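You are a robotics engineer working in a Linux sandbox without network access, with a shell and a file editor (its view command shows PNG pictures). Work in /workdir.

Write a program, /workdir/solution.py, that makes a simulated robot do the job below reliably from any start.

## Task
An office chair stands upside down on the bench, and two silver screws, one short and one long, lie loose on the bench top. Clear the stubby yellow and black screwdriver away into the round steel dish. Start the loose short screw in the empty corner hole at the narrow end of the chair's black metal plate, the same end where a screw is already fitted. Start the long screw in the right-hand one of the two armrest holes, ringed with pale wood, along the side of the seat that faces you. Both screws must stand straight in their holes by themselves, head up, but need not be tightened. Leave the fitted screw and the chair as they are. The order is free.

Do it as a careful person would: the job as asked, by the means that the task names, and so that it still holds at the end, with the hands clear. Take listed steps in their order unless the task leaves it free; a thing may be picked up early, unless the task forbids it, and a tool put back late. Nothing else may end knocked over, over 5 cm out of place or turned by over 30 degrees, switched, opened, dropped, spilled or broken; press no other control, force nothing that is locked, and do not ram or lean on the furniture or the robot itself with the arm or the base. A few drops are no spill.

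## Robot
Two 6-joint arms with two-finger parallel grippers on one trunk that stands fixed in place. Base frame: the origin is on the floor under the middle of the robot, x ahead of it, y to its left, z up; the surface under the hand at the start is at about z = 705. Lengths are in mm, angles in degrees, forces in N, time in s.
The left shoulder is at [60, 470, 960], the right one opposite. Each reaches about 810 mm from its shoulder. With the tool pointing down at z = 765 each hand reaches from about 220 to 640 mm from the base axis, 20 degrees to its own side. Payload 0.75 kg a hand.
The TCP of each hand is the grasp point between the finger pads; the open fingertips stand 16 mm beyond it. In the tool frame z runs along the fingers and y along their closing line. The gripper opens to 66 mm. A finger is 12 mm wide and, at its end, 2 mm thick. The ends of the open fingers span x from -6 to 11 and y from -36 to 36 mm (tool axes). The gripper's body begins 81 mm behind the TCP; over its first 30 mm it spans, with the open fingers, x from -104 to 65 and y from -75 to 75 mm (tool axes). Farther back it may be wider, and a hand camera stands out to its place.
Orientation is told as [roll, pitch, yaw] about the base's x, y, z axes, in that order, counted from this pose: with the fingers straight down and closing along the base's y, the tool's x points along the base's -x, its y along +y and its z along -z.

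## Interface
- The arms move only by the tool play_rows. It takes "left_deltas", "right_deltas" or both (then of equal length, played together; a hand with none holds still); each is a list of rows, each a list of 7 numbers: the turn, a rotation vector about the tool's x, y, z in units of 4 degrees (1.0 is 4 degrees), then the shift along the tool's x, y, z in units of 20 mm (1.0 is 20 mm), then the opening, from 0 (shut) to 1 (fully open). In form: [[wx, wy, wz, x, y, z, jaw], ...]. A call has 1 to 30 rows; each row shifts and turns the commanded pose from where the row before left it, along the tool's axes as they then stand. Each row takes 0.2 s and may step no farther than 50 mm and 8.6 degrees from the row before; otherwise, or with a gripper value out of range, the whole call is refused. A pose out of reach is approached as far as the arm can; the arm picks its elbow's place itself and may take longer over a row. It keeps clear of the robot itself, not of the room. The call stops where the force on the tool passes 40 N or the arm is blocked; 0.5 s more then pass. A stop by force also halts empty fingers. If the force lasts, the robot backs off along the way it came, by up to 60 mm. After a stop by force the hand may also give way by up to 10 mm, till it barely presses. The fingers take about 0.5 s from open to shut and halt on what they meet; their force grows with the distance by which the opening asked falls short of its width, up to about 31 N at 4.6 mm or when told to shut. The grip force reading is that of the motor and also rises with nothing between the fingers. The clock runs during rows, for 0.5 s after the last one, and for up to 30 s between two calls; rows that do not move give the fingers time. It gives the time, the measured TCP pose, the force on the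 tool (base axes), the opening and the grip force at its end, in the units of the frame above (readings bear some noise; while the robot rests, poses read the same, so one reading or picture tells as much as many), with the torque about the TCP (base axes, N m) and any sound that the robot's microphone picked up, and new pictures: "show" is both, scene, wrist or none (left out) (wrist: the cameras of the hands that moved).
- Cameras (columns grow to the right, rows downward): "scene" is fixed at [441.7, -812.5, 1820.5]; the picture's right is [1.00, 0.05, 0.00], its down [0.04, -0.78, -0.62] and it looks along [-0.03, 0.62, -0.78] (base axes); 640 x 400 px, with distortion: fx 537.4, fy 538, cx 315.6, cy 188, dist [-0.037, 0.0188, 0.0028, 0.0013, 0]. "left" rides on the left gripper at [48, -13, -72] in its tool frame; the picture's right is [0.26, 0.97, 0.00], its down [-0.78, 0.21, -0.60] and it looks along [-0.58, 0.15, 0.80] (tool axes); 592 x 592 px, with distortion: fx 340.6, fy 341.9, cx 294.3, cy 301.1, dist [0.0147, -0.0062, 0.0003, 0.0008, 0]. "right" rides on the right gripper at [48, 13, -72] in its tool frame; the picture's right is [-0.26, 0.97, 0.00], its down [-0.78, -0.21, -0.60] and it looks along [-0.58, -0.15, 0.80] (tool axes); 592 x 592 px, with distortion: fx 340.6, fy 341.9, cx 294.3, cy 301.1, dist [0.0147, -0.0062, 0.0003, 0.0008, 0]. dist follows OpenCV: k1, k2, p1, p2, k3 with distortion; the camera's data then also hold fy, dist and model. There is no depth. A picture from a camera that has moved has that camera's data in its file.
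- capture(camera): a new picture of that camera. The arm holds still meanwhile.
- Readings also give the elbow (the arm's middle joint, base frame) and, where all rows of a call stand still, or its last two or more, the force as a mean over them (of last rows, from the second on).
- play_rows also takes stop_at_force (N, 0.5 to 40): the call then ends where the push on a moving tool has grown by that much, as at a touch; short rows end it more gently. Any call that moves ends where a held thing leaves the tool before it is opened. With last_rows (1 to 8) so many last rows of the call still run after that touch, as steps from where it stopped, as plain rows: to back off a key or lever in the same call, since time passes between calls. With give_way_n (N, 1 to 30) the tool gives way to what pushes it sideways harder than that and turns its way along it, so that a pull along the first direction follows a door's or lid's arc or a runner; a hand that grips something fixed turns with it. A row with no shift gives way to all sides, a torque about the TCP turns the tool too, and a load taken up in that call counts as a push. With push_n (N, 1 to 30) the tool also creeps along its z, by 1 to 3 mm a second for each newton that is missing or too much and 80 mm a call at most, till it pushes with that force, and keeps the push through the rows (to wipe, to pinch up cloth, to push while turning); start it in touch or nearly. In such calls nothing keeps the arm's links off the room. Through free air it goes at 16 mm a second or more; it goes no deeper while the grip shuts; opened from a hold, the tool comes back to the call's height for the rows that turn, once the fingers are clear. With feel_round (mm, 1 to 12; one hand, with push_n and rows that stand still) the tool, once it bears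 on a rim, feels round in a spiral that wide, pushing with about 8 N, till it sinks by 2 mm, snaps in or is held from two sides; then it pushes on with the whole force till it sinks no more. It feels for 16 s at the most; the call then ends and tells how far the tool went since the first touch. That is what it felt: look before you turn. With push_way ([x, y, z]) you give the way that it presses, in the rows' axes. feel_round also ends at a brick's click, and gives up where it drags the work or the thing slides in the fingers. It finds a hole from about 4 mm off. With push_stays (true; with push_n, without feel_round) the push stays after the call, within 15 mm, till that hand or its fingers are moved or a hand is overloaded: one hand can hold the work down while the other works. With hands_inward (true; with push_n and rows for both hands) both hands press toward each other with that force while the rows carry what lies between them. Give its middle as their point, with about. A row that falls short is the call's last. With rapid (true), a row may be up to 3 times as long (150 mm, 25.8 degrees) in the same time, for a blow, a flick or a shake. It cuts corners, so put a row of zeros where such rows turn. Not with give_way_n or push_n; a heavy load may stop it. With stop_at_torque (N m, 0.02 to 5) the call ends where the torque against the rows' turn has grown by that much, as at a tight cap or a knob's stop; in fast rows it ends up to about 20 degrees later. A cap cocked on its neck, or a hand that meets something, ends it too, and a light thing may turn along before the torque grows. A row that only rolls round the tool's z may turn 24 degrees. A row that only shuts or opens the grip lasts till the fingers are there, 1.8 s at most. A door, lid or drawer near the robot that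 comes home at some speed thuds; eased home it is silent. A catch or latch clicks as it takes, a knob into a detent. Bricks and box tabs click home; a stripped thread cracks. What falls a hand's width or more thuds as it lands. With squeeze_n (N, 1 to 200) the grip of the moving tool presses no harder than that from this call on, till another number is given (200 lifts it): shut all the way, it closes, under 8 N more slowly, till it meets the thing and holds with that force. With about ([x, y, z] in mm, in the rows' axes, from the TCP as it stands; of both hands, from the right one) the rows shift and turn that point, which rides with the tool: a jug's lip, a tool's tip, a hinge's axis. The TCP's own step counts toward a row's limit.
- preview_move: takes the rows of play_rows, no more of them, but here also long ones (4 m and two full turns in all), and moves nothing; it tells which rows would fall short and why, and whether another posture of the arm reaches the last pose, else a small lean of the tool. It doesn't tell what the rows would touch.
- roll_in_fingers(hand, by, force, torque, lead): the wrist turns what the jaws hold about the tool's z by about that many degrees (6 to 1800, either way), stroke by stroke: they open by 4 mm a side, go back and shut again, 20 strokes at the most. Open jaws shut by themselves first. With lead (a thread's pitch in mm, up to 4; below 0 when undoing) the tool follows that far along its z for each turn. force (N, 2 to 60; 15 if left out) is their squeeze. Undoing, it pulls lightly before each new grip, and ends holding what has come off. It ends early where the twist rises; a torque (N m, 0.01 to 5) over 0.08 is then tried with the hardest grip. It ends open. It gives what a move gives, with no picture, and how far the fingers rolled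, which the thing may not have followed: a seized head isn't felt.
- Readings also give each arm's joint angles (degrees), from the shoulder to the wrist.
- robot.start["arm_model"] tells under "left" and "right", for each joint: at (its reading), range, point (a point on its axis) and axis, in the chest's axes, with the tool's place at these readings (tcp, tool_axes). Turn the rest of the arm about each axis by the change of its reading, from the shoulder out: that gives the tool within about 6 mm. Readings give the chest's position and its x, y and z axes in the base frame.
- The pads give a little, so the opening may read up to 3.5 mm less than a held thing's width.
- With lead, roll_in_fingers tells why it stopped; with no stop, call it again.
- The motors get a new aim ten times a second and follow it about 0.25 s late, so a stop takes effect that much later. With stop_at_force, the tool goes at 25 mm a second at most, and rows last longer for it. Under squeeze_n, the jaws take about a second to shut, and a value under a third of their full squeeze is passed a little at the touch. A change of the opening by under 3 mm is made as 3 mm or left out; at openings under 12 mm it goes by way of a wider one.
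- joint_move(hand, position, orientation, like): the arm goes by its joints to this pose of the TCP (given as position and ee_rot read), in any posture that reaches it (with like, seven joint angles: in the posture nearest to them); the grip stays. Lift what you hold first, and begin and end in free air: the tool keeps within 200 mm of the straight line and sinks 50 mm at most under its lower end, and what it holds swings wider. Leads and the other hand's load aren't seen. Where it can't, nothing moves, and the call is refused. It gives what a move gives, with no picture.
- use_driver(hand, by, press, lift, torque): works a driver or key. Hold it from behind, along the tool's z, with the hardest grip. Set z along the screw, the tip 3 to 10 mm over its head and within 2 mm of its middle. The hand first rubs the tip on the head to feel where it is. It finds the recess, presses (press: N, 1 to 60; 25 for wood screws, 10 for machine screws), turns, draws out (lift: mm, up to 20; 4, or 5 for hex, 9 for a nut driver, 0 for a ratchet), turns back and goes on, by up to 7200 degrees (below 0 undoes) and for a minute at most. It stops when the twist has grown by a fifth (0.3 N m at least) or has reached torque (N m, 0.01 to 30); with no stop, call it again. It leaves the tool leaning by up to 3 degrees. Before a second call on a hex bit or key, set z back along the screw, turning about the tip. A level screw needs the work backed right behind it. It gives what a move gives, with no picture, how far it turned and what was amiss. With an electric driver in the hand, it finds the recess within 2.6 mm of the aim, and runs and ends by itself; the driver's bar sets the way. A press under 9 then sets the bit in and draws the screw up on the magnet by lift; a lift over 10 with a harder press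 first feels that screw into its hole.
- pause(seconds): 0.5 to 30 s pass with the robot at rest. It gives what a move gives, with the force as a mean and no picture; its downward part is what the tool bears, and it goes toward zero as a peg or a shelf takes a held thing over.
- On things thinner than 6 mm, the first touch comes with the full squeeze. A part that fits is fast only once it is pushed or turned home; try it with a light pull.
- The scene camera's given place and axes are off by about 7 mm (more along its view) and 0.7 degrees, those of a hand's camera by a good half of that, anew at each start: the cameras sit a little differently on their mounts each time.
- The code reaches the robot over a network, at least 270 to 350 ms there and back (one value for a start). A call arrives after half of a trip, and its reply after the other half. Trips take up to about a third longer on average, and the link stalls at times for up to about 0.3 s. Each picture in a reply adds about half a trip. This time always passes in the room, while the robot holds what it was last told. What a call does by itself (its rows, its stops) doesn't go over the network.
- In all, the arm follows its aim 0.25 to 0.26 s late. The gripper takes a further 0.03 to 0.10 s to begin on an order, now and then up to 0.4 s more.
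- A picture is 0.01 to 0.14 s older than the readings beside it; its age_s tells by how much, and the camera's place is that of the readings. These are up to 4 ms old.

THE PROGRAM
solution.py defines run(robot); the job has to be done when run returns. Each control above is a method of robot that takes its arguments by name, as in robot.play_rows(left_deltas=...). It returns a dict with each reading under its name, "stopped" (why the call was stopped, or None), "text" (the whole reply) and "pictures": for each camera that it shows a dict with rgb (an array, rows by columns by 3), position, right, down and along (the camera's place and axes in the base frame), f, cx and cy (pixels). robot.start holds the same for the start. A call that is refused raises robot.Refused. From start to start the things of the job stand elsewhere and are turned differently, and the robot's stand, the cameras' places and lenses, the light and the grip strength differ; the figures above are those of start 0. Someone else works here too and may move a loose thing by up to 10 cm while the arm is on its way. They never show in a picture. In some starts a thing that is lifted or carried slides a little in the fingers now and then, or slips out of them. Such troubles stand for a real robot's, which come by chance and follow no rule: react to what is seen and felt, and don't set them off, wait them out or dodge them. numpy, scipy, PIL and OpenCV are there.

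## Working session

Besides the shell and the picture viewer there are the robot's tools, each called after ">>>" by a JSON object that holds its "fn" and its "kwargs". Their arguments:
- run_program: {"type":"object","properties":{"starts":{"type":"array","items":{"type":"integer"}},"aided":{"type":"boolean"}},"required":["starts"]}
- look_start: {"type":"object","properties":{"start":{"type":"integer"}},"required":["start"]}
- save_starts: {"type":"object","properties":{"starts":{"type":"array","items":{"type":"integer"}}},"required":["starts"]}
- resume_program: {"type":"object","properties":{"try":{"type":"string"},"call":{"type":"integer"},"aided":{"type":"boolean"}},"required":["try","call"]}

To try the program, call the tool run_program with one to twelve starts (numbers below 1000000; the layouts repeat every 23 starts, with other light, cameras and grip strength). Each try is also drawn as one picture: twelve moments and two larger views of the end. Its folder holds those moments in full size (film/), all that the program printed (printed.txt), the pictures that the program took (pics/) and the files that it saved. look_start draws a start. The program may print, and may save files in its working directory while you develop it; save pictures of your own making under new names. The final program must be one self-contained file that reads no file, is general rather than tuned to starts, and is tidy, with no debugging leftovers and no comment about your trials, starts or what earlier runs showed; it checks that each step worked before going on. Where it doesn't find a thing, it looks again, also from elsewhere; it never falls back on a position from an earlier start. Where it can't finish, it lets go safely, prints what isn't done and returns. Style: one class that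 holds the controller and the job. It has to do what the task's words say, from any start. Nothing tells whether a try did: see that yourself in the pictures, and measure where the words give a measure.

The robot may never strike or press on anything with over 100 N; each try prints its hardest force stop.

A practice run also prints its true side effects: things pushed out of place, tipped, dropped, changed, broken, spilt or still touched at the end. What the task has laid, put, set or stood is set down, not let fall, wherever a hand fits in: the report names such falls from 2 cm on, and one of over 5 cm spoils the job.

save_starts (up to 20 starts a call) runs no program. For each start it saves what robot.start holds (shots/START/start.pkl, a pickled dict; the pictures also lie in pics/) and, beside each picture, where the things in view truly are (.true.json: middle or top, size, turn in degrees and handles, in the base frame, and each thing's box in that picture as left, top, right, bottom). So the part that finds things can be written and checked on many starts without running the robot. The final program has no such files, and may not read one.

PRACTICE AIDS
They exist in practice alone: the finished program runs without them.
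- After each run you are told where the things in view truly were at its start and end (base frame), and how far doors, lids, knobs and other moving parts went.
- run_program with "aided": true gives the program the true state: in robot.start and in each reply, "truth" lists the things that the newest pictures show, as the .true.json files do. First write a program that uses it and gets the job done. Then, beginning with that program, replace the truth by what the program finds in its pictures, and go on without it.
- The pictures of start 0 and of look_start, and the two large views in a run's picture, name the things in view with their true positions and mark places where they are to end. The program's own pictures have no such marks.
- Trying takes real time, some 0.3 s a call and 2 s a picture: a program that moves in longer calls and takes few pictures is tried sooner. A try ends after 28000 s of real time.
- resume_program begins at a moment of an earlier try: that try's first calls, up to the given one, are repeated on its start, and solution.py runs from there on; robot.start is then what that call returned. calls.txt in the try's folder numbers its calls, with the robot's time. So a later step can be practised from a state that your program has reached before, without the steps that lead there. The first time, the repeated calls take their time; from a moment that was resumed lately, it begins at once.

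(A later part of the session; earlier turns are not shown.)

```bash
cd /workdir && cat parts/30_plan.py parts/40_cam.py
```

```text
    # ------------------------------------------------------------------ keeping clear

    def balls(self, hand, joints):
        """Middles and radii of balls that cover the arm, for one or many sets of joint angles."""
        arm, q = self.arms[hand], np.asarray(joints).T
        elbow, wrist, place, axes = self.chain(hand, joints)
        corner = arm.shoulder + (about_z(arm.sign * q[0]) @ about_y(q[1]))[..., 2] * 285
        middles = [arm.shoulder + (corner - arm.shoulder) * part for part in (.45, .6, .75, .88, 1)]
        middles += [elbow + (wrist - elbow) * part for part in np.linspace(0, 1, 8)]
        middles += [place + axes @ ball[:3] for ball in HAND_BALLS]
        return np.stack(middles, axis=-2), np.r_[[28] * 3, 36, 42, 50, 36, [28] * 3, [38] * 3, HAND_BALLS[:, 3]]

    def fit(self, hand, joints):
        """Whether postures lie within the joints' ranges, with the elbow and the wrist not stretched out."""
        low, high = self.arms[hand].limits
        return ((joints > low + 4) & (joints < high - 4)).all(-1) & (np.abs(joints[..., 2] - 103) < 60) & (joints[..., 4] > 12)

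    def clearance(self, hand, joints, headroom=0.):
        """The least distance from the arm to the room and to the robot, whose other arm is parked.

        The bench and the seat count as higher by the headroom, for what lies on them and what the hand holds.
        """
        points, radii = self.balls(hand, joints)
        x, z = points[..., 0], points[..., 2]
        others, other_radii = self.balls(OTHER[hand], self.parked(OTHER[hand]))
        gaps = [z - self.bench - headroom, np.hypot(np.maximum(x - SLAB_FRONT, 0), np.maximum(z - SLAB_TOP, 0)) - 5,
                length(points[..., :2]) - 45, (length(points[..., None, :] - others) - other_radii).min(-1) - 10,
                self.chair_distance(points, headroom)]
        gaps += [np.hypot(np.maximum(length(points[..., :2] - top[:2]) - radius, 0), np.maximum(z - top[2], 0))
                 for top, radius in self.obstacles]
        return np.where(self.fit(hand, joints), (np.min(gaps, axis=0) - radii).min(-1), -100)

    def chair_distance(self, points, headroom=0.):
        """The distance to the chair; as long as it hasn't been found, to wherever it could be."""
        if self.chair is None:
            x, z = points[..., 0], points[..., 2] - self.bench
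            return np.minimum(np.maximum(290 - x, 375 - z), np.minimum(430 - x, z - 130))
        local = (points - self.chair.place) @ self.chair.axes
        beside = length(np.maximum(np.abs(local[..., :2] - SEAT_MIDDLE) - SEAT_HALF_SIDE + 60, 0)) - 60
        above = local[..., 2] - headroom
        seat = np.where(beside < 0, above, np.hypot(beside, np.maximum(above, 0)))
        starts, runs = self.chair.rods[:, :3], self.chair.rods[:, 3:6] - self.chair.rods[:, :3]
        offsets = local[..., None, :] - starts
        parts = np.clip((offsets * runs).sum(-1) / (runs * runs).sum(-1), 0, 1)
        radii = self.chair.rods[:, 6] + self.chair.berth * (np.arange(len(runs)) >= len(CHAIR_RODS))
        return np.minimum(seat, (length(offsets - parts[..., None] * runs) - radii).min(-1))

    def way_is_free(self, hand, start, goal, margin):
        count = int(np.abs((goal - start) * [3, 3, 2.5, 1.2, 1.2, .8]).max() / 5) + 2
        return self.clearance(hand, np.linspace(start, goal, count)[1:], HEADROOM).min() >= margin

    def route(self, hand, goal, margin):
        """Postures that lead to the goal by free straight moves of the joints, or None."""
        start = self.joints(hand)
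        margin = min(margin, self.clearance(hand, np.array([start, goal]), HEADROOM).min() - 1)
        if self.way_is_free(hand, start, goal, margin):
            return [goal]
        between = start + (goal - start) * self.random.random((2000, 6))
        between[::2, 1:3] += (self.parked(hand)[1:3] - between[::2, 1:3]) * self.random.random((1000, 1))
        stops = self.random.normal(between, self.random.uniform(.1, 1.2, (2000, 1)) * [20, 25, 25, 40, 30, 40])
        stops = stops[self.clearance(hand, stops, HEADROOM) > margin + 3]
        from_start, to_goal = [], []
        for stop in stops[np.argsort(self.effort(stops - start) + self.effort(stops - goal))][:400]:
            leaves, arrives = self.way_is_free(hand, start, stop, margin), self.way_is_free(hand, stop, goal, margin)
            if leaves and arrives:
                return [stop, goal]
            from_start += [stop] * bool(leaves)
            to_goal += [stop] * bool(arrives)
        for first, second in sorted(product(from_start[:30], to_goal[:30]), key=lambda two: self.effort(two[0] - two[1])):
            if self.way_is_free(hand, first, second, margin):
                return [first, second, goal]
        return None

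    @staticmethod
    def effort(change):
        return length(change * [2, 2, 2, 1, 1, .6])

    def travel(self, hand, goal):
        """Moves to a posture round all that is in the way; tells whether the arm arrived."""
        if self.working == OTHER[hand] and not self.travel(self.working, self.parked(self.working)):
            return False
        self.working = hand
        stops = self.route(hand, goal, 20) or self.route(hand, goal, 10)
        if stops is None:
            return False
        path = [self.joints(hand)]
        for stop in stops:
            count = int(np.abs((stop - path[-1]) / [3, 3, 4, 6, 6, 7]).max()) + 2
            path += list(np.linspace(path[-1], stop, count)[1:]) + [stop]
        return self.follow(hand, path[1:])

    def drawn_back(self, hand, wrist, azimuth, tilt, roll=0.):
        """The posture with the wrist at a place on its own side; azimuth and roll count toward the other arm."""
        arm = self.arms[hand]
        axes = leaning(arm.sign * azimuth, tilt, arm.sign * roll)
        return self.joints_for(hand, np.multiply(wrist, [1, -arm.sign, 1]) + axes[:, 2] * arm.hand, axes)

    def parked(self, hand):
        return self.drawn_back(hand, (110, 300, 1230), 75, 0)

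    def rate(self, hand, places, axes, rise):
        """How awkward poses are to which the hand comes down by the rise: infinitely, if out of reach or too near something."""
        work, entry = self.joints_for(hand, places, axes), self.joints_for(hand, places + rise * UP, axes)
        fit = self.fit(hand, work) & self.fit(hand, entry) & (np.abs(work - entry).max(-1) < 70)
        room = np.zeros(len(work))
        if fit.any():
            room[fit] = np.minimum(self.clearance(hand, work[fit]) + 8, self.clearance(hand, entry[fit], HEADROOM))
        cost = np.maximum(65 - work[:, 2], 0) / 8 + np.maximum(30 - work[:, 4], 0) / 8 + np.maximum(30 - room, 0) / 6
        return np.where(room > 13, cost, np.inf)

    def choose(self, hand, places, axes, cost, rise=RISE):
        """The best of many poses that the hand can get to, with the posture from which it comes down; None if there is none."""
        best = Record(cost=np.inf)
        for some in np.array_split(np.argsort(cost), len(cost) // 600 + 1):
            if cost[some[0]] >= best.cost:
                break
            total = cost[some] + self.rate(hand, places[some], axes[some], rise)
            if total.min() < best.cost:
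                index = some[total.argmin()]
                best = Record(hand=hand, place=places[index], axes=axes[index], cost=total.min(),
                              entry=self.joints_for(hand, places[index] + rise * UP, axes[index]))
        return best if np.isfinite(best.cost) else None

    # ------------------------------------------------------------------ pictures and self-calibration

    def photograph(self, hand):
        self.play(hand, [self.still_row(hand)], show='wrist')
        return self.view_from(hand, self.reply['pictures'][hand])

    def view_from(self, hand, picture):
        lens = np.array([[picture['f'], 0, picture['cx']], [0, picture['fy'], picture['cy']], [0, 0, 1]])
        return Record(hand=hand, joints=self.arms[hand].joints, width=self.width(hand), rgb=picture['rgb'],
                      shade=np.log(cv2.GaussianBlur(np.float32(picture['rgb'][..., 0]), (0, 0), .6) + 25),
                      lens=lens, distortion=np.array(picture['dist'], float))

    def camera(self, hand, joints, errors=None):
        """The place and axes of a hand's camera at these joint readings."""
        arm = self.arms[hand]
        errors = arm.errors if errors is None else errors
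        place, axes = self.chain(hand, joints + errors[:6])[2:]
        return place + axes @ (arm.camera_place + errors[6:9]), axes @ rotation(errors[9:]) @ arm.camera_axes

    def pixels(self, view, points):
        """Where points of the room lie in a picture; far outside it if they are behind the camera."""
        place, axes = self.camera(view.hand, view.joints)
        local = (points - place) @ axes
        x, y = np.moveaxis(np.clip(local[..., :2] / np.maximum(local[..., 2:], 1e-3), -5, 5), -1, 0)
        k1, k2, p1, p2 = view.distortion[:4]
        square = np.minimum(x * x + y * y, 2)
        gain = 1 + k1 * square + k2 * square ** 2
        bent = np.stack([x * gain + 2 * p1 * x * y + p2 * (square + 2 * x * x),
                         y * gain + 2 * p2 * x * y + p1 * (square + 2 * y * y)], axis=-1)
        return bent * np.diag(view.lens)[:2] + view.lens[:2, 2]

    def free_sight(self, view, margin):
        """A mask of the pixels that the hand's own fingers don't hide."""
        mask = np.ones(view.rgb.shape[:2], np.uint8)
        place, axes = self.chain(view.hand, view.joints + self.arms[view.hand].errors[:6])[2:]
        for side in (-1, 1):
            corners = (FINGER + [0, view.width / 2, 0]) * [1, side, 1]
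            outline = cv2.convexHull(self.pixels(view, place + corners @ axes.T).astype(np.int32))
            cv2.fillPoly(mask, [outline], 0)
            cv2.polylines(mask, [outline], True, 0, 2 * margin + 1)
        return mask

    def from_above(self, view, middle, reach, grain):
        """A picture redrawn as a map of the level square round a point, and a mask of what it really shows."""
        points = self.grid(middle, reach, grain)
        spots = self.pixels(view, points).astype(np.float32)
        seen = cv2.remap(self.free_sight(view, 5), spots, None, cv2.INTER_NEAREST)
        return cv2.remap(view.rgb, spots, None, cv2.INTER_LINEAR, borderMode=cv2.BORDER_REPLICATE).astype(np.float32), seen > 0

    def mosaic(self, views, middle, reach, grain):
        """The points of a level square, and their colour as most pictures show it, with 1 for a middling grey."""
        points = self.grid(middle, reach, grain)
        layers = []
        for view in views:
            picture, seen = self.from_above(view, middle, reach, grain)
            seen &= unit(self.camera(view.hand, view.joints)[0] - points)[..., 2] > .3
            grey = np.percentile(view.rgb[self.free_sight(view, 5) > 0], 30, axis=0) + 5
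            layers.append(np.where(seen[..., None], (picture + 5) / np.float32(grey), np.inf))
        layers = np.sort(layers, axis=0)
        count = np.isfinite(layers).sum(0, keepdims=True)
        halves = [np.take_along_axis(layers, np.maximum(index, 0), 0)[0] for index in ((count - 1) // 2, count // 2)]
        return points, np.where(count[0] > 0, np.mean(halves, axis=0), 1)

    @staticmethod
    def grid(middle, reach, grain):
        steps = np.arange(-round(reach / grain), round(reach / grain) + 1) * grain
        return middle + np.stack(np.broadcast_arrays(steps[:, None], steps, 0), axis=-1)

    def remember(self, view):
        """Adds a picture to those that calibrate the arms, with the spots that it shares with earlier ones."""
        grey = cv2.GaussianBlur(cv2.cvtColor(view.rgb, cv2.COLOR_RGB2GRAY), (0, 0), .8)
        spots, looks = self.sift.detectAndCompute(cv2.createCLAHE(3, (4, 4)).apply(grey), self.free_sight(view, 25))
        if len(spots) < 20:
            return view
        flat = cv2.undistortPoints(np.array([[spot.pt] for spot in spots]), view.lens, view.distortion)[:, 0]
        view.rays = np.c_[flat, np.ones(len(flat))]
        view.looks = np.sqrt(looks / looks.sum(1, keepdims=True))
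        for index, earlier in enumerate(self.views):
            likeness = view.looks @ earlier.looks.T
            here, there = np.arange(len(likeness)), likeness.argmax(1)
            second, best = np.partition(likeness, -2)[:, -2:].T
            good = (likeness.argmax(0)[there] == here) & (1 - best < .64 * (1 - second))
            good &= length(view.rays - earlier.rays[there]) > .01
            if good.sum() >= 12:
                one, two = view.rays[good], earlier.rays[there[good]]
                agree = cv2.findEssentialMat(one[:, :2], two[:, :2], np.eye(3), cv2.RANSAC, .999, .004)[1]
                if agree is not None and agree.sum() >= 10:
                    kept = self.random.permutation(np.flatnonzero(agree))[:60]
                    self.matches += [(len(self.views), index, *one[k], *two[k]) for k in kept]
        self.views.append(view)
        return view

    def match_rays(self, errors):
        """Origins and directions of the two rays of every shared spot, for these errors of both arms."""
        places, axes = np.zeros((len(self.views), 3)), np.zeros((len(self.views), 3, 3))
        for hand, arm_errors in zip(HANDS, errors.reshape(2, 12)):
            own = [index for index, view in enumerate(self.views) if view.hand == hand]
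            places[own], axes[own] = self.camera(hand, np.array([self.views[k].joints for k in own]), arm_errors)
        table = self.match_table
        return [(places[index], unit(np.einsum('nij,nj->ni', axes[index], rays)))
                for index, rays in ((table[:, 0].astype(int), table[:, 2:5]), (table[:, 1].astype(int), table[:, 5:]))]

    def calibrate(self):
        """Finds the errors of the joint readings and camera mounts that make the rays to each shared spot meet."""
        self.match_table = np.array(self.matches)
        expected = np.tile([.7, .7, .7, 1.5, 2.5, 1.5, 5, 5, 5, .4, .4, .4], 2)

        def misses(errors, tolerance):
            (place, one), (other_place, two) = self.match_rays(errors)
            base = unit(other_place - place)
            normal = np.cross(base, one)
            miss = 340 * (normal * two).sum(1) / np.hypot(length(normal), length(np.cross(base, two)) + 1e-3)
            return np.r_[np.sign(miss) * np.sqrt(np.log1p((miss / tolerance) ** 2)), errors / expected]

        errors = np.concatenate([arm.errors for arm in self.arms.values()])
        for tolerance in (1,) if errors.any() else (20, 4, 1):
            errors = least_squares(misses, errors, x_scale=expected, args=(tolerance,), ftol=1e-5, max_nfev=25).x
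        for arm, arm_errors in zip(self.arms.values(), errors.reshape(2, 12)):
            arm.errors = arm_errors
```

```bash
cd /workdir && cat parts/50_find.py
```

```text
    # ------------------------------------------------------------------ finding things

    @staticmethod
    def lay_pattern(points, cues, turns):
        """Where and how turned a pattern scores highest; a cue is a map, spots of the pattern and their weights."""
        grain = points[1, 0, 0] - points[0, 0, 0]
        best = Record(score=-np.inf)
        for turn in turns:
            score = sum(weight * np.roll(cue, -np.round(about_z(turn)[:2, :2] @ spot[:2] / grain).astype(int), (0, 1))
                        for cue, spots, weights in cues for spot, weight in zip(spots, weights))
            if score.max() > best.score:
                best = Record(score=score.max(), heading=turn, axes=about_z(turn), place=points[peak(score)])
        return best

    def find_chair(self):
        """Lays the pattern of pale armrest holes, black parts and grey cloth on a map of the seat's level."""
        points, colour = self.mosaic(self.views, np.array([620, 0, self.bench + SEAT_THICKNESS]), 600, 3.)
        pale, shade = np.log(colour.min(2)), disc_mean(np.log(colour.mean(2)), 3)
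        wood = np.clip(disc_mean(pale, 3) - np.maximum(disc_mean(pale, 13, 8), -.3), 0, .6)
        chair = self.lay_pattern(points, [(wood, ARMREST_HOLES, [1.5, 2, .7, .4]),
                                          (np.clip(-shade, -.3, .5), BLACK_SPOTS, [.5] * 6),
                                          (.2 - np.clip(np.abs(shade - .1), .2, .8), CLOTH_SPOTS, [.7] * 5)], range(-70, 71))
        chair.rods = np.vstack([CHAIR_RODS] + [self.leg(turn) for turn in range(0, 360, 12)])
        chair.berth = LEG_BERTH
        return chair if chair.score > 2 else None

    @staticmethod
    def leg(turn):
        return np.c_[LEG_RODS[:, :3] @ about_z(turn).T, LEG_RODS[:, 3:6] @ about_z(turn).T, LEG_RODS[:, 6]]

    def find_legs(self):
        """Turns the five legs until they lie on the dark bars that the pictures show above the seat."""
        turns = np.arange(360)
        axis = LEG_RODS[0, :3] + np.linspace(.4, .95, 12)[:, None] * (LEG_RODS[0, 3:6] - LEG_RODS[0, :3])
        points = self.chair.place + axis @ (self.chair.axes @ about_z(turns)).swapaxes(1, 2)
        total, count = np.zeros(360), np.zeros(360)
        for view in self.views:
            sight = points - self.camera(view.hand, view.joints)[0]
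            across = 34 * unit(np.cross(sight, points[:, -1:] - points[:, :1]))
            spots = self.pixels(view, np.array([points, points + across, points - across]))
            seen = (sample(np.pad(self.free_sight(view, 8)[1:-1, 1:-1], 1), spots) > 0).all(0)
            on, above, below = sample(view.shade, spots)
            total += (seen * np.clip(np.minimum(above, below) - on, -.3, 1)).sum(1)
            count += seen.sum(1)
        scores = total.reshape(5, 72).sum(0) / (count.reshape(5, 72).sum(0) + 20)
        scores = ndimage.gaussian_filter1d(scores, 2, mode='wrap')
        return scores.argmax(), scores.max()

    def find_dish(self, views):
        """The dish: the round edges of its bright rim and floor, each looked for at its own height."""
        distances = self.grid(np.zeros(3), DISH_RADIUS + 10, 2.)[..., :2]
        outward, distances = unit(distances + 1e-6), length(distances)
        scores = []
        for height, edges in (DISH_HEIGHT, ((DISH_RADIUS - 7, 1), (DISH_RADIUS - 1, -1))), (DISH_FLOOR, ((FLOOR_RADIUS, -1),)):
            points, colour = self.mosaic(views, np.array([380, 0, self.bench + height]), 480, 2.)
            slopes = np.stack(np.gradient(np.log(colour.mean(2))), axis=-1)
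            slopes *= (ndimage.minimum_filter((colour != 1).any(2), 3) / (length(slopes) + .06))[..., None]
            ring = sum(sign * np.exp(-((distances - radius) / 3) ** 2) for radius, sign in edges)
            scores.append(sum(cv2.filter2D(slopes[..., k], -1, ring * outward[..., k]) for k in (0, 1)) / np.abs(ring).sum())
        score = np.sqrt(np.prod(np.maximum(scores, 0), axis=0)) * (self.chair_distance(points) > DISH_RADIUS / 2)
        return [Record(name='dish', place=points[peak(score)] - DISH_FLOOR * UP, score=score.max())] * int(score.max() > .15)

    def find_driver(self, views, near, reach):
        """The stubby screwdriver on a level top: a yellow belly between black collars and yellow rings, then bright steel."""
        points, colour = self.mosaic(views, near + 1.3 * HANDLE_RADIUS * UP, reach + 70, 1.5)
        red, green, blue = np.moveaxis(np.log(np.float32(colour)), 2, 0)
        yellow = np.clip(5 * (np.minimum(red, green) - blue - np.abs(red - green) / 2 - .3), 0, 1)
        yellow[~self.lies_at(points, near[2], 20)] = 0
        steel = np.clip(disc_mean(blue, 2) - disc_mean(blue, 8, 5), 0, .5) * (disc_mean(yellow, 25) > .01)
        belly = [(-5, -7), (-5, 7), (4, -7), (4, 7), (12, -4), (12, 4)]
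        rings = [(-27.5, -8), (-27.5, 0), (-27.5, 8), (30, -4), (30, 4)]
        plain = [(-19, -8), (-19, 0), (-19, 8), (0, -23), (0, 23), (20, -18), (20, 18), (42, 0), (42, -14), (42, 14), (-42, 0)]
        driver = self.lay_pattern(points, [(np.minimum(disc_mean(yellow, 3.5), .5), belly, [1] * 6),
                                           (np.minimum(disc_mean(yellow, 2), .15), rings, [2] * 5),
                                           (disc_mean(yellow, 1.5), plain, [-1] * 11),
                                           (steel, [(38, 0), (47, 0)], [.7, .7])], range(0, 360, 4))
        driver.place = np.r_[driver.place[:2], near[2]]
        return [Record(name='screwdriver', place=driver.place, heading=driver.heading, score=driver.score,
                       grip=driver.place + HANDLE_RADIUS * UP, bank=24., opening=54., width=31.)] * int(driver.score > 3)

    def climb(self, score, start, spread, rounds=7, count=500):
        """The numbers near a first guess that score highest, found by narrowing down on the best of random ones."""
        mean, scatter = np.array(start, float), np.diag(np.square(spread))
        for _ in range(rounds):
            guesses = self.random.multivariate_normal(mean, scatter, count)
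            best = guesses[np.argsort(-score(guesses))[:count // 16]]
            mean, scatter = best.mean(0), np.cov(best.T) + scatter / 12
        return mean

    def outline_match(self, view, tips, axes, parts, blur):
        """How clearly a picture shows the outline of screws with these tips and axes.

        The parts are runs of outline points, each told by its distance from the tip, radius and angle round the
        axis. A point counts by the step in brightness across it, looked for at least blur mm to either side.
        """
        sight = tips + 12 * axes - self.camera(view.hand, view.joints)[0]
        step = max(blur, 1.2 * length(sight).mean() / view.lens[0, 0])
        sight = unit(sight)
        across = unit(np.cross(axes, sight))
        upward = np.cross(sight, across)
        backward = np.cross(across, axes) * np.sign((axes * sight).sum(-1, keepdims=True))
        tips, axes, across, upward, backward = (v[:, None, None] for v in (tips, axes, across, upward, backward))
        along, radius, angle = np.moveaxis(parts[..., None], -2, 0)
        cosine, sine = np.cos(np.radians(angle)), np.sin(np.radians(angle))
        edge = tips + along * axes + radius * (cosine * across + sine * backward)
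        spots, outer = self.pixels(view, np.array([edge, edge + step * (cosine * across - sine * upward)]))
        inside, outside, beyond = (sample(view.shade, spots + (outer - spots) * k) for k in (-1, 1, 2.5))
        steps = np.maximum(inside - outside, .7 * (outside - inside)) - .7 * np.abs(outside - beyond)
        return np.exp(np.log(np.clip(steps.mean(-1), -.02, .7) + .06).mean(-1)) - .06

    @staticmethod
    def outline(size, shank, tip=True, head=True):
        """The parts of a screw's outline that can be seen: a stretch of the shank, and perhaps the two ends."""
        run = np.linspace(0, 1, 7)
        low, high = shank
        parts = [(low + (high - low) * (half + run) / 2, SHANK_RADIUS, side) for half in (0, 1) for side in (0, 180)]
        if tip:
            parts += [(0, SHANK_RADIUS - .4, first + 50 * run) for first in (40, 90)]
        if head:
            parts += [(size - 3, HEAD_RADIUS - .2, side + 90 * (run - .5)) for side in (0, 180)]
            parts += [(size - 1.3, HEAD_RADIUS - 1.2, -50 - 80 * run)]
        return np.array([np.stack(np.broadcast_arrays(*part, run)[:3], axis=-1) for part in parts])

    @staticmethod
    def lying(guesses, size):
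        """Tips and axes of screws that lie on a level top, given the point under their middle and their heading."""
        slope = (HEAD_RADIUS - SHANK_RADIUS) / (size - 3)
        axes = unit(slope * UP - heading(guesses[..., 3]))
        return guesses[..., :3] + (SHANK_RADIUS + slope * size / 2) * UP - axes * size / 2, axes

    def lying_screw(self, name, place, direction, score=0.):
        size = SCREW_LENGTHS[name]
        tip, axis = self.lying(np.r_[place, direction], size)
        return Record(name=name, place=place, heading=direction, score=score, tip=tip, axis=axis,
                      grip=tip + axis * (size - HEAD_HEIGHT / 2), bank=12., opening=30., width=11.3)

    def fit_lying_screw(self, name, views, near):
        """How a screw best fits the pictures round a point of a level top."""
        size = SCREW_LENGTHS[name]
        parts, beyond = self.outline(size, (1.5, size - 7)), self.outline(size, (-8, -1.5), tip=False, head=False)

        def score(guesses, blur, parts=parts):
            return np.mean([self.outline_match(view, *self.lying(guesses, size), parts, blur) for view in views], axis=0)

        rise = 1.5 if len(views) > 1 else .001
        rough = np.column_stack([near + self.random.normal(0, [2.5, 2.5, rise], (3000, 3)), self.random.uniform(-180, 180, 3000)])
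        first = rough[score(rough, 1.5).argmax()]
        fits = [self.climb(lambda guesses: score(guesses, 1.), first + [0, 0, 0, turn], [2, 2, rise, 8], 4, 300) for turn in (0, 180)]
        fits = np.array([self.climb(lambda guesses: score(guesses, 0), fit, [.6, .6, rise / 2, 2], 4, 200) for fit in fits])
        scores = score(fits, 0) - score(fits, 0, beyond) / 2
        return self.lying_screw(name, fits[scores.argmax(), :3], fits[scores.argmax(), 3], scores.max())

    def fit_upright_screw(self, name, view, tip, axis, sunk=0.):
        """A screw that is held or stands in a hole, shifted and tilted across the line of sight till it fits a picture."""
        size = SCREW_LENGTHS[name]
        parts = self.outline(size, (sunk + 1.5, size - 7), tip=not sunk)
        middle = tip + axis * size / 2
        across = unit(np.cross(axis, middle - self.camera(view.hand, view.joints)[0]))

        def moved(guesses):
            axes = unit(axis + np.tan(np.radians(guesses[..., 2:])) * across)
            return middle + guesses[..., :2] @ [across, axis] - axes * size / 2, axes

        rough = self.climb(lambda guesses: self.outline_match(view, *moved(guesses), parts, .8), np.zeros(3), [2, 2.5, 8], 4, 1000)
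        fit = self.climb(lambda guesses: self.outline_match(view, *moved(guesses), parts, 0), rough, [.5, .7, 2], 5, 300)
        return Record(tip=moved(fit)[0], axis=moved(fit)[1], across=across, aside=fit[0], raised=fit[1], lean=fit[2],
                      score=self.outline_match(view, *moved(fit[None]), parts, 0)[0])

    def shank_end(self, view, tip, axis):
        """How far up its axis a held screw really ends, and how clearly: the picture is plain beyond that and not behind it."""
        across = unit(np.cross(axis, tip - self.camera(view.hand, view.joints)[0]))
        along, angles = np.arange(-7, 7, .1), np.radians(np.linspace(-50, 50, 13))[:, None]
        points = tip + along[:, None, None] * axis + SHANK_RADIUS * (np.sin(angles) * across + np.cos(angles) * np.cross(axis, across))
        strip = np.log(cv2.remap(np.float32(view.rgb), np.float32(self.pixels(view, points)), None, cv2.INTER_LINEAR) + 25)
        bands = np.lib.stride_tricks.sliding_window_view(strip, 41, axis=0)
        unlike = np.abs(bands - bands[..., :18].mean((1, 3), keepdims=True)).mean((1, 2))
        score = np.log((unlike[:, 21:32].mean(1) + .03) / (unlike[:, :20].mean(1) + .03))
        return along[20 + score.argmax()], score.max()

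    def sees(self, view, point, room=10.):
        spots = self.pixels(view, point + room * np.array([[1, 0, 0], [-1, 0, 0], [0, 1, 0], [0, -1, 0], [0, 0, 0]]))
        return sample(np.pad(self.free_sight(view, 3)[1:-1, 1:-1], 1), spots).all()

    def find_screws(self, views, near, reach):
        """The screws that lie on a level top."""
        points, colour = self.mosaic(views, near + 4 * UP, reach + 35, 1.5)
        shade = np.log(colour.mean(2))
        detail = np.abs(cv2.GaussianBlur(shade, (0, 0), .7) - cv2.GaussianBlur(shade, (0, 0), 3))
        glint = disc_mean(detail, 9) / (disc_mean(detail, 22, 14) + .015)
        glint[~self.lies_at(points, near[2], 8) | (points[..., 0] < SLAB_FRONT + 10) | (length(points - near) > 1.4 * reach)] = 0
        glint[length(points - self.last_seen['dish']) < DISH_RADIUS + 15] = 0
        screws = []
        for _ in range(2 + int(reach // 80)):
            if glint.max() <= 0:
                break
            spot = points[peak(glint)]
            glint[length(points - spot) < 25] = 0
            close = sorted((view for view in views if self.sees(view, spot)),
                           key=lambda view: length(self.camera(view.hand, view.joints)[0] - spot))[:4]
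            if close:
                fits = [self.fit_lying_screw(name, close, spot - 4 * UP) for name in SCREW_LENGTHS]
                screws.append(max(fits, key=lambda fit: fit.score))
        return [screw for screw in screws if screw.score > .12]

    def lies_at(self, points, level, margin):
        """Whether the top under these points is the one at this level: the seat, or else the bench."""
        return (self.chair_distance(points * [1, 1, 0] + (self.bench + 10) * UP) < margin) == (level > self.bench + SEAT_THICKNESS / 2)

    def find(self, name, views, near, reach):
        """What looks like the named thing in these pictures, on the bench or the seat round a point, the clearest first."""
        if name == 'dish':
            return self.find_dish(views)
        finder = self.find_driver if name == 'screwdriver' else self.find_screws
        for level in sorted((self.bench, self.bench + SEAT_THICKNESS), key=lambda level: abs(level - near[2])):
            found = [thing for thing in finder(views, np.r_[near[:2], level], reach) if thing.name == name]
            if found:
                return sorted(found, key=lambda thing: -thing.score)
        return []

    def hole_regions(self, name, spots, drift):
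        """What is seen round a hole's mouth, as masks: first all that is looked at, then the dark wall, then the rest.

        The drift is how far the line of sight moves along the level for every mm that it sinks.
        """
        if name == 'long screw':
            bore = length(spots) < BORE_RADIUS
            floor = bore & (length(spots + BORE_DEPTH * drift) < BORE_RADIUS)
            return length(spots) < NUT_RADIUS + 2.5, bore & ~floor, floor, length(spots) < NUT_RADIUS
        under = spots + PLATE_THICKNESS * drift
        top, bottom = (length(np.maximum(np.abs(u @ self.chair.axes[:2, :2]) - [0, SLOT_STRETCH], 0)) - SLOT_RADIUS for u in (spots, under))
        inside = (top < 0) & (bottom < 0)
        return (top < 3, (top < -.4) & ~inside, np.abs(top) < .4, inside, inside & (length(under) < NUT_RADIUS),
                inside & (length(under) < BORE_RADIUS))

    def find_hole(self, name, view, near, reach, grain=.2):
        """The line of sight to a screw's hole, or None: where the hole's regions best account for the picture's shades."""
        eye = self.camera(view.hand, view.joints)[0]
        spots = self.grid(np.zeros(3), 11, grain)[..., :2]
        window, *regions = self.hole_regions(name, spots, (near - eye)[:2] / (eye - near)[2])
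        blur = np.exp(-.8 * length(spots @ (self.pixels(view, near + np.eye(3)[:2]) - self.pixels(view, near))) ** 2)
        layers = [np.ones(window.shape), spots[..., 0], spots[..., 1]]
        layers += [cv2.filter2D(np.float64(region), -1, blur / blur.sum()) for region in regions if region.sum() > 20]
        basis, mixing = np.linalg.qr(np.array(layers)[:, window].T)
        kernels = np.zeros((len(layers), *window.shape))
        kernels[:, window] = basis.T
        picture, seen = self.from_above(view, near, reach + 11, grain)
        picture = np.log(np.float64(picture) + 25)
        shares = np.array([cv2.filter2D(picture, -1, kernel) for kernel in kernels])
        total = cv2.filter2D((picture ** 2).sum(-1), -1, np.float64(window)) - (shares[:3] ** 2).sum((0, -1))
        score = (shares[3:] ** 2).sum((0, -1)) / (total + .005 * window.sum())
        wall = np.tensordot(np.linalg.pinv(mixing)[3], shares.sum(-1), 1)
        points = self.grid(near, reach + 11, grain)
        score *= (wall < 0) & (length(points - near) < reach) & ndimage.minimum_filter(seen, int(14 / grain))
        return Record(eye=eye, way=unit(points[peak(score)] - eye), place=points[peak(score)], score=score.max()) if score.max() > .5 else None

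    @staticmethod
    def crossing(sights):
        """The point nearest to some lines of sight, and by how much the worst of them misses it."""
        across = np.array([np.eye(3) - np.outer(sight.way, sight.way) for sight in sights])
        eyes = np.array([sight.eye for sight in sights])
        point = np.linalg.lstsq(across.sum(0), np.einsum('nij,nj->i', across, eyes))[0]
        return point, length(np.einsum('nij,nj->ni', across, point - eyes)).max()
```

```bash
cd /workdir && cat parts/60_steps.py parts/70_screws.py
```

```text
    # ------------------------------------------------------------------ looking round

    def look_round(self, outlooks):
        """Pictures from both hands, drawn back over the slab."""
        return [self.remember(self.photograph(hand)) for hand in sorted(HANDS, key=lambda hand: hand != self.working)
                for outlook in outlooks if self.travel(hand, self.drawn_back(hand, *outlook))]

    def look_at(self, hands, target, elevation=80., azimuth=None, distance=85.):
        """A picture of a point from as near the wished side, height and distance as one of the hands can get, or None."""
        azimuths, tilts, rolls, distances = combinations(range(0, 360, 12), range(0, 90, 10), (0, 45, 90, 180, -90, -45),
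                                                         (85, 120, 170, 230))
        axes = leaning(azimuths, tilts, rolls)
        places = target - axes[..., 2] * distances[:, None]
        options = []
        for hand in hands:
            sight = target - places - axes @ self.arms[hand].camera_place
            wish = leaning(bearing(sight) if azimuth is None else azimuth, 90 - elevation)[..., 2]
            hidden = np.min([self.chair_distance(target - unit(sight) * back) for back in (30, 60, 100, 150)], axis=0) < 3
            cost = 5 * length(unit(sight) - wish) + np.abs(distances - distance) / 60 + np.abs(rolls) / 360 + 10 * hidden
            options.append(self.choose(hand, places, axes, cost + (hand != self.working) / 2, 0))
        for option in sorted(filter(None, options), key=lambda option: option.cost):
            if self.travel(option.hand, option.entry):
                return self.remember(self.photograph(option.hand))
        return None

    def survey(self):
        """Draws both hands back, calibrates them on the room, and finds the chair with its legs."""
        for hand in HANDS:
            self.remember(self.view_from(hand, self.robot.start['pictures'][hand]))
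            self.line_to(hand, np.r_[140, self.pose(hand)[0][1:]])
        for hand in HANDS:
            self.travel(hand, self.parked(hand))
        for outlooks in OUTLOOKS, MORE_OUTLOOKS:
            self.look_round(outlooks)
            self.calibrate()
            self.chair = self.find_chair()
            if self.chair:
                break
        else:
            raise RuntimeError('the chair was not found')
        for hand in HANDS:
            toward = bearing(self.chair.place - [190, -self.arms[hand].sign * 210, 0]) * self.arms[hand].sign
            if self.travel(hand, self.drawn_back(hand, (190, 210, 1000), toward, 62)):
                self.remember(self.photograph(hand))
        turn, score = self.find_legs()
        if score > .05:
            self.chair.rods = np.vstack([CHAIR_RODS] + [self.leg(turn + 72 * k) for k in range(5)])
        self.last_seen = dict.fromkeys(('dish', 'screwdriver', *SCREW_LENGTHS), (self.chair.place * [.5, .5, 0] + self.bench * UP))
        for dish in self.find_dish(self.views):
            self.last_seen['dish'] = dish.place
        things = self.find('screwdriver', self.views, self.on_chair(np.array([-100, 0, 0])), 250)
        things += self.find_screws(self.views, np.array([420, 0, self.bench]), 450)
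        for thing in sorted(things, key=lambda thing: thing.score):
            self.last_seen[thing.name] = thing.place

    def on_chair(self, spot):
        return self.chair.place + self.chair.axes @ spot

    def locate(self, name):
        """Finds a loose thing by a close look: where it was last seen, or else where a new look round suggests."""
        near = self.last_seen[name]
        for outlooks in None, OUTLOOKS, MORE_OUTLOOKS:
            guesses = [thing.place for thing in self.find(name, self.look_round(outlooks), near, 320)] if outlooks else [near]
            for guess, elevation in product(guesses[:3], (80, 55)):
                view = self.look_at(HANDS, guess, elevation, distance=200 if name == 'dish' else 85)
                found = self.find(name, [view], guess, 130) if view else []
                if found:
                    self.last_seen[name] = found[0].place
                    return found[0]
        raise RuntimeError(f'the {name} was not found')

    def locate_hole(self, name):
        """Finds a screw's hole where the lines of sight from several close looks cross."""
        near = self.on_chair(HOLES[name])
        sights = []
        for elevation, azimuth in (60, None), (40, -35), (40, 35), (55, -60), (55, 60), (45, 0):
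            view = self.look_at(HANDS, near, elevation, azimuth and self.chair.heading + azimuth)
            sight = view and self.find_hole(name, view, near, 25)
            for earlier in sights if sight else ():
                place, miss = self.crossing([earlier, sight])
                if miss < 1.5 and length(earlier.way - sight.way) > .3 and abs(place[2] - near[2]) < 10:
                    return Record(place=place, depth=BORE_DEPTH + HOLES[name][2])
            if sight:
                sights.append(sight)
                near = sights[0].place
        raise RuntimeError(f'the hole for the {name} was not found')

    # ------------------------------------------------------------------ moving what lies on a top

    @staticmethod
    def grasp_axes(direction, pitch, bank, roll):
        """Tool axes that close across a lying thing, leaning along it by the pitch and sideways by the bank."""
        return about_z(direction) @ about_x(bank) @ leaning(0., pitch, roll)

    @staticmethod
    def grasp_places(middle, axes, level, opening):
        """Where the TCP has to be for the pads to take a thing round this middle, with the fingertips just on the top."""
        places = middle - 4 * axes[..., 2] + 3.5 * axes[..., 2:, 0] * axes[..., 0]
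        lowest = places[..., 2] + 16 * axes[..., 2, 2] - np.abs(axes[..., 2, :2]) @ [6, opening / 2 + 2]
        return places + axes[..., 2] * (np.maximum(level - lowest, 0) / axes[..., 2, 2])[..., None]

    def plan_transfer(self, thing, spots, directions, cost):
        """The hand and poses that best take a lying thing and lay it down with its grip at one of the spots."""
        banks = np.linspace(-thing.bank, thing.bank, 7)
        index, end_banks = combinations(range(len(spots)), banks)
        index = index.astype(int)
        plans = []
        for hand, pitch, roll in product(HANDS, (0, -12, 12, -24, 24, -36, 36), (0, 180)):
            axes = self.grasp_axes(thing.heading, pitch, banks, roll)
            places = self.grasp_places(thing.grip, axes, thing.place[2], thing.opening)
            take = self.choose(hand, places, axes, np.abs(banks) / 6 + abs(pitch) / 15)
            if take:
                axes = self.grasp_axes(directions[index], pitch, end_banks, roll)
                places = spots[index] - axes @ ((thing.grip - take.place) @ take.axes)
                leave = self.choose(hand, places, axes, cost[index] + np.abs(end_banks) / 6)
                plans += [(take, leave)] if leave else []
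        if not plans:
            raise RuntimeError(f'no hand can move the {thing.name}')
        return min(plans, key=lambda plan: plan[0].cost + plan[1].cost)

    def pick_up(self, thing, take):
        """Grips and lifts a lying thing, after a last look from just above it; returns how it is held, or None."""
        hand = take.hand
        if not self.travel(hand, take.entry):
            return None
        self.set_jaws(hand, thing.opening)
        self.line_to(hand, take.place + 40 * UP, take.axes)
        found = self.find(thing.name, [self.photograph(hand)], thing.place, 20)
        turn = wrap(found[0].heading - thing.heading) if found else 180
        height = None
        if abs(turn) < 20 and length(found[0].grip - thing.grip) < 25:
            thing, axes = found[0], about_z(turn) @ take.axes
            place = self.grasp_places(thing.grip, axes, thing.place[2], thing.opening)
            height = self.come_down(hand, place, axes, 7 if thing.name in SCREW_LENGTHS else 1)
        if height is not None and height < 9:
            place, axes = self.pose(hand)
            if abs(self.set_jaws(hand, 0) / thing.width - 1) < .2:
                self.taken_from = Record(hand=hand, place=place, axes=axes, thing=thing,
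                                         entry=self.joints_for(hand, place + RISE * UP, axes))
                self.lift(hand, RISE)
                return self.hold_of(thing, place - height * UP, axes) if self.still_held() else None
            self.set_jaws(hand, thing.opening)
        self.withdraw(hand)
        return None

    @staticmethod
    def hold_of(thing, place, axes):
        """A thing's grip in the tool's axes, and a screw's tip and axis, once the pads have centred it."""
        hold = Record(name=thing.name, grip=(thing.grip - place) @ axes * [1, 0, 1])
        if thing.name in SCREW_LENGTHS:
            hold.axis = unit(thing.axis @ axes * [1, 0, 1])
            hold.tip = hold.grip - hold.axis * (SCREW_LENGTHS[thing.name] - HEAD_HEIGHT / 2)
        return hold

    def still_held(self):
        """Whether the fingers still have what they took; if not, it is to be looked for under the hand."""
        hand, thing = self.taken_from.hand, self.taken_from.thing
        self.play(hand, [self.still_row(hand)] * 2)
        if self.width(hand) > .25 * thing.width:
            return True
        self.last_seen[thing.name] = np.r_[self.pose(hand)[0][:2], thing.place[2]]
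        self.withdraw(hand)
        return False

    def carry(self, goal):
        """Takes the held thing to the posture above a pose; tells whether it got there, and lays it back if it can't."""
        for _ in range(3):
            arrived = self.travel(goal.hand, goal.entry)
            if not self.still_held():
                return False
            if arrived:
                return True
        self.put_back()
        return False

    def lay_down(self, leave, thing):
        """Lowers the held thing till it lies, and lets go of it."""
        self.come_down(leave.hand, leave.place, leave.axes, 8)
        self.last_seen[thing.name] = np.r_[self.pose(leave.hand)[0][:2], leave.place[2] - 15]
        self.set_jaws(leave.hand, thing.width + 14)
        self.withdraw(leave.hand)

    def put_back(self):
        """Lays what is held where it was taken from or, if the way there is barred, on what is under the hand."""
        leave = self.taken_from
        if not self.travel(leave.hand, leave.entry):
            place, axes = self.pose(leave.hand)
            level = self.bench + SEAT_THICKNESS * self.lies_at(place, np.inf, 0)
            leave = Record(hand=leave.hand, place=np.r_[place[:2], level + 25], axes=axes, thing=leave.thing)
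        self.lay_down(leave, leave.thing)

    def withdraw(self, hand):
        """Lifts the empty hand clear and opens it."""
        self.taken_from = None
        place = self.pose(hand)[0]
        level = self.bench + SEAT_THICKNESS * self.lies_at(place, np.inf, 20)
        self.lift(hand, max(level + RISE + 20 - place[2], 0))
        self.set_jaws(hand, FULL_OPENING)

    def clear_driver(self):
        """Lays the stubby screwdriver in the middle of the dish, and sees that it lies there."""
        for _ in range(8):
            dish, driver = self.locate('dish'), self.locate('screwdriver')
            if length((driver.place + BELLY * heading(driver.heading) - dish.place)[:2]) < DISH_RADIUS / 2:
                return
            directions = np.arange(0., 360, 15)
            spots = dish.place + (DISH_FLOOR + HANDLE_RADIUS) * UP - .8 * BELLY * heading(directions)
            take, leave = self.plan_transfer(driver, spots, directions, np.zeros(len(spots)))
            if self.pick_up(driver, take) and self.carry(leave):
                found = self.find_dish([self.photograph(leave.hand)])
                if found and length(found[0].place - dish.place) < 15:
                    leave.place = leave.place + found[0].place - dish.place
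                    self.lay_down(leave, driver)
                else:
                    self.put_back()
        raise RuntimeError('it would not stay in the dish')

    # ------------------------------------------------------------------ starting the screws

    @staticmethod
    def upright(axes, hold):
        """The nearest tool axes with which the held screw stands head up."""
        return rotation(np.degrees(np.cross(axes @ hold.axis, UP))) @ axes

    def slanted_grasps(self, screw, grips, directions):
        """The poses that take a screw by its head with the shank standing out ahead of the fingers, in the camera's sight."""
        axes = self.grasp_axes(directions, SLANT, 0., 180.)
        return self.grasp_places(grips, axes, grips[..., 2] - (screw.grip - screw.place)[2], screw.opening), axes

    def plan_insertions(self, name):
        """For each hand that can set a screw in its hole, the best pose, with the hold that a slanted grasp gives.

        If a leg of the chair is in the way of both, the berth that the legs are given is narrowed.
        """
        hole, screw = self.holes[name], self.lying_screw(name, np.zeros(3), 0.)
        hold = self.hold_of(screw, *self.slanted_grasps(screw, screw.grip, 0.))
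        azimuths = np.arange(-120., 121, 2)
        axes = self.upright(leaning(azimuths, 85 - SLANT), hold)
        places = hole.place - hole.depth * UP - axes @ hold.tip
        for self.chair.berth in LEG_BERTH, LEG_BERTH / 2, 0.:
            plans = [self.choose(hand, places, axes, np.abs(azimuths - bearing(hole.place - arm.shoulder)) / 30, 60.)
                     for hand, arm in self.arms.items()]
            if any(plans):
                return sorted(filter(None, plans), key=lambda plan: plan.cost)
        raise RuntimeError('no hand reaches its hole')

    def lay_handy(self, screw, hand):
        """Lays a screw where and how this hand can take it at a slant, between things that are on the bench too."""
        other = next(self.last_seen[name] for name in SCREW_LENGTHS if name != screw.name)
        corners = np.array([screw.place if screw.place[2] < self.bench + 20 else other, self.chair.place, self.last_seen['dish']])
        spots = self.random.dirichlet([2, .7, .7], 200) @ (corners * [1, 1, 0]) + (self.bench + (screw.grip - screw.place)[2]) * UP
        spots = spots[(self.chair_distance(spots) > 60) & (length(spots - other) > 70) & (length(spots - corners[2]) > DISH_RADIUS + 50)]
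        index, directions = combinations(range(min(len(spots), 60)), range(-120, 121, 15))
        spots = spots[index.astype(int)]
        cost = np.max([self.rate(hand, *self.slanted_grasps(screw, spots, directions + turn), RISE) for turn in (-12, 12)], axis=0)
        cost += length(spots - screw.grip) / 100
        best = np.argsort(cost)[:60]
        take, leave = self.plan_transfer(screw, spots[best], directions[best], cost[best])
        if self.pick_up(screw, take) and self.carry(leave):
            self.lay_down(leave, screw)

    def take_screw(self, name, plans):
        """Takes a lying screw at a slant, if need be after laying it handier; returns the plan for that hand and the hold."""
        for _ in range(3):
            screw = self.locate(name)
            for plan in plans:
                take = self.choose(plan.hand, *self.slanted_grasps(screw, screw.grip[None], np.array([screw.heading])), np.zeros(1))
                if take and take.cost < 4 and plan.cost < plans[0].cost + 3:
                    return plan, self.pick_up(screw, take)
            self.lay_handy(screw, plans[0].hand)
        return plans[0], None

    def hover(self, plan, hold, spot):
        """Holds the screw upright with its tip at a spot, and takes from a picture how it now sits in the fingers."""
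        hand = plan.hand
        axes = self.upright(plan.axes, hold)
        self.line_to(hand, spot - axes @ hold.tip, axes, step=10)
        view = self.photograph(hand)
        place, axes = self.pose(hand)
        fit = self.fit_upright_screw(hold.name, view, place + axes @ hold.tip, axes @ hold.axis)
        raised, clarity = self.shank_end(view, fit.tip, fit.axis)
        hold.tip, hold.axis = (fit.tip + raised * (clarity > .6) * fit.axis - place) @ axes, fit.axis @ axes
        return view if fit.score > .08 else None

    def steer_down(self, hand, hold, target):
        """Brings the held screw's tip on a point of a surface, going down only while it is well on its way."""
        touches = 0
        for _ in range(40):
            error = target - self.where(hand, hold.tip)
            astray = length(error[:2]) > .4 + .15 * max(-error[2] - 2, 0)
            touches += error[2] > -.3
            if error[2] > .8 or touches > 4 * astray or not self.nudge(hand, np.r_[.7 * error[:2], 0 if astray else -1.2], hold.tip):
                break
        return self.where(hand, hold.tip)

    def set_in(self, plan, hold):
        """Brings the held screw's tip into its hole and down to the bottom; tells whether it is there.

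        The tip first touches down short of the hole, which tells how far along the line of sight the hole is.
        Then it is set lightly on the likeliest place that hasn't been tried yet, again and again, till it sinks.
        """
        hand, hole = plan.hand, self.holes[hold.name]
        forward = heading(bearing(plan.axes[:, 2]))
        guesses = self.random.normal(0, [.9, .45, 0], (600, 3)) @ about_z(bearing(forward)).T
        top = None
        self.hover(plan, hold, hole.place + 32 * UP - 7 * forward)
        for _ in range(16):
            view = self.hover(plan, hold, hole.place + 14 * UP - 7 * forward * (top is None))
            if not self.still_held():
                return False
            sight = view and self.find_hole(hold.name, view, hole.place, 10)
            if not sight:
                continue
            if top is None:
                height = self.come_down(hand, sight.place - 7 * forward, self.upright(plan.axes, hold), 6, hold.tip)
                if height is not None and abs(height) < 6:
                    hole.place = sight.place + sight.way * height / sight.way[2]
                    top = hole.place[2]
            else:
                hole.place = sight.place
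                aim = guesses[np.exp(-4 * length(guesses - guesses[:, None]) ** 2).sum(1).argmax()]
                self.line_to(hand, self.pose(hand)[0] + hole.place + 8 * UP - self.where(hand, hold.tip), step=10)
                tip = self.steer_down(hand, hold, hole.place + aim)
                height = self.sink(hand, np.r_[tip[:2], top], hole.depth + 2, hold.tip)
                if height is not None and height < 1.5 - hole.depth:
                    return True
                guesses = guesses[length((guesses + hole.place - tip)[:, :2]) > self.random.uniform(0, .7, len(guesses))]
            self.lift(hand, 14)
        return False

    def release(self, hand):
        """Lets go of a standing screw and draws the fingers back from it."""
        self.set_jaws(hand, 20)
        self.set_jaws(hand, 36)
        place, axes = self.pose(hand)
        self.line_to(hand, place - 20 * axes[:, 2] + 20 * UP, step=8)
        self.withdraw(hand)

    def inspect(self, name):
        """The axis of the screw that stands in this hole, from looks from several sides; None if none stands there."""
        hole = self.holes[name]
        fits, misses = [], 0
        for azimuth in -40, 40, -70, 70, 0:
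            view = self.look_at(HANDS, hole.place + 10 * UP, 30, self.chair.heading + azimuth)
            fit = view and self.fit_upright_screw(name, view, hole.place - hole.depth * UP, UP, hole.depth)
            if fit and fit.score > .08 and abs(fit.raised) < 3.5:
                fits.append(fit)
            else:
                misses += 1
            sides = np.array([fit.across for fit in fits])
            if misses > 2 or (len(fits) > 1 and np.linalg.svd(sides)[1][1] > .45):
                break
        if len(fits) < 2:
            return None
        return unit(UP + np.linalg.lstsq(sides, np.tan(np.radians([fit.lean for fit in fits])), rcond=.1)[0])

    def start_screw(self, name):
        """Stands a screw in its hole, and sees that it stands straight there by itself."""
        hole = self.holes[name] = self.locate_hole(name)
        plans = self.plan_insertions(name)
        for _ in range(6):
            plan, hold = self.take_screw(name, plans)
            if not hold or not self.carry(plan):
                continue
            if not self.set_in(plan, hold):
                if self.taken_from:
                    self.put_back()
                continue
            self.release(plan.hand)
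            axis = self.inspect(name)
            if axis is not None:
                return
            self.last_seen[name] = hole.place
        raise RuntimeError('it would not stand in its hole')
```

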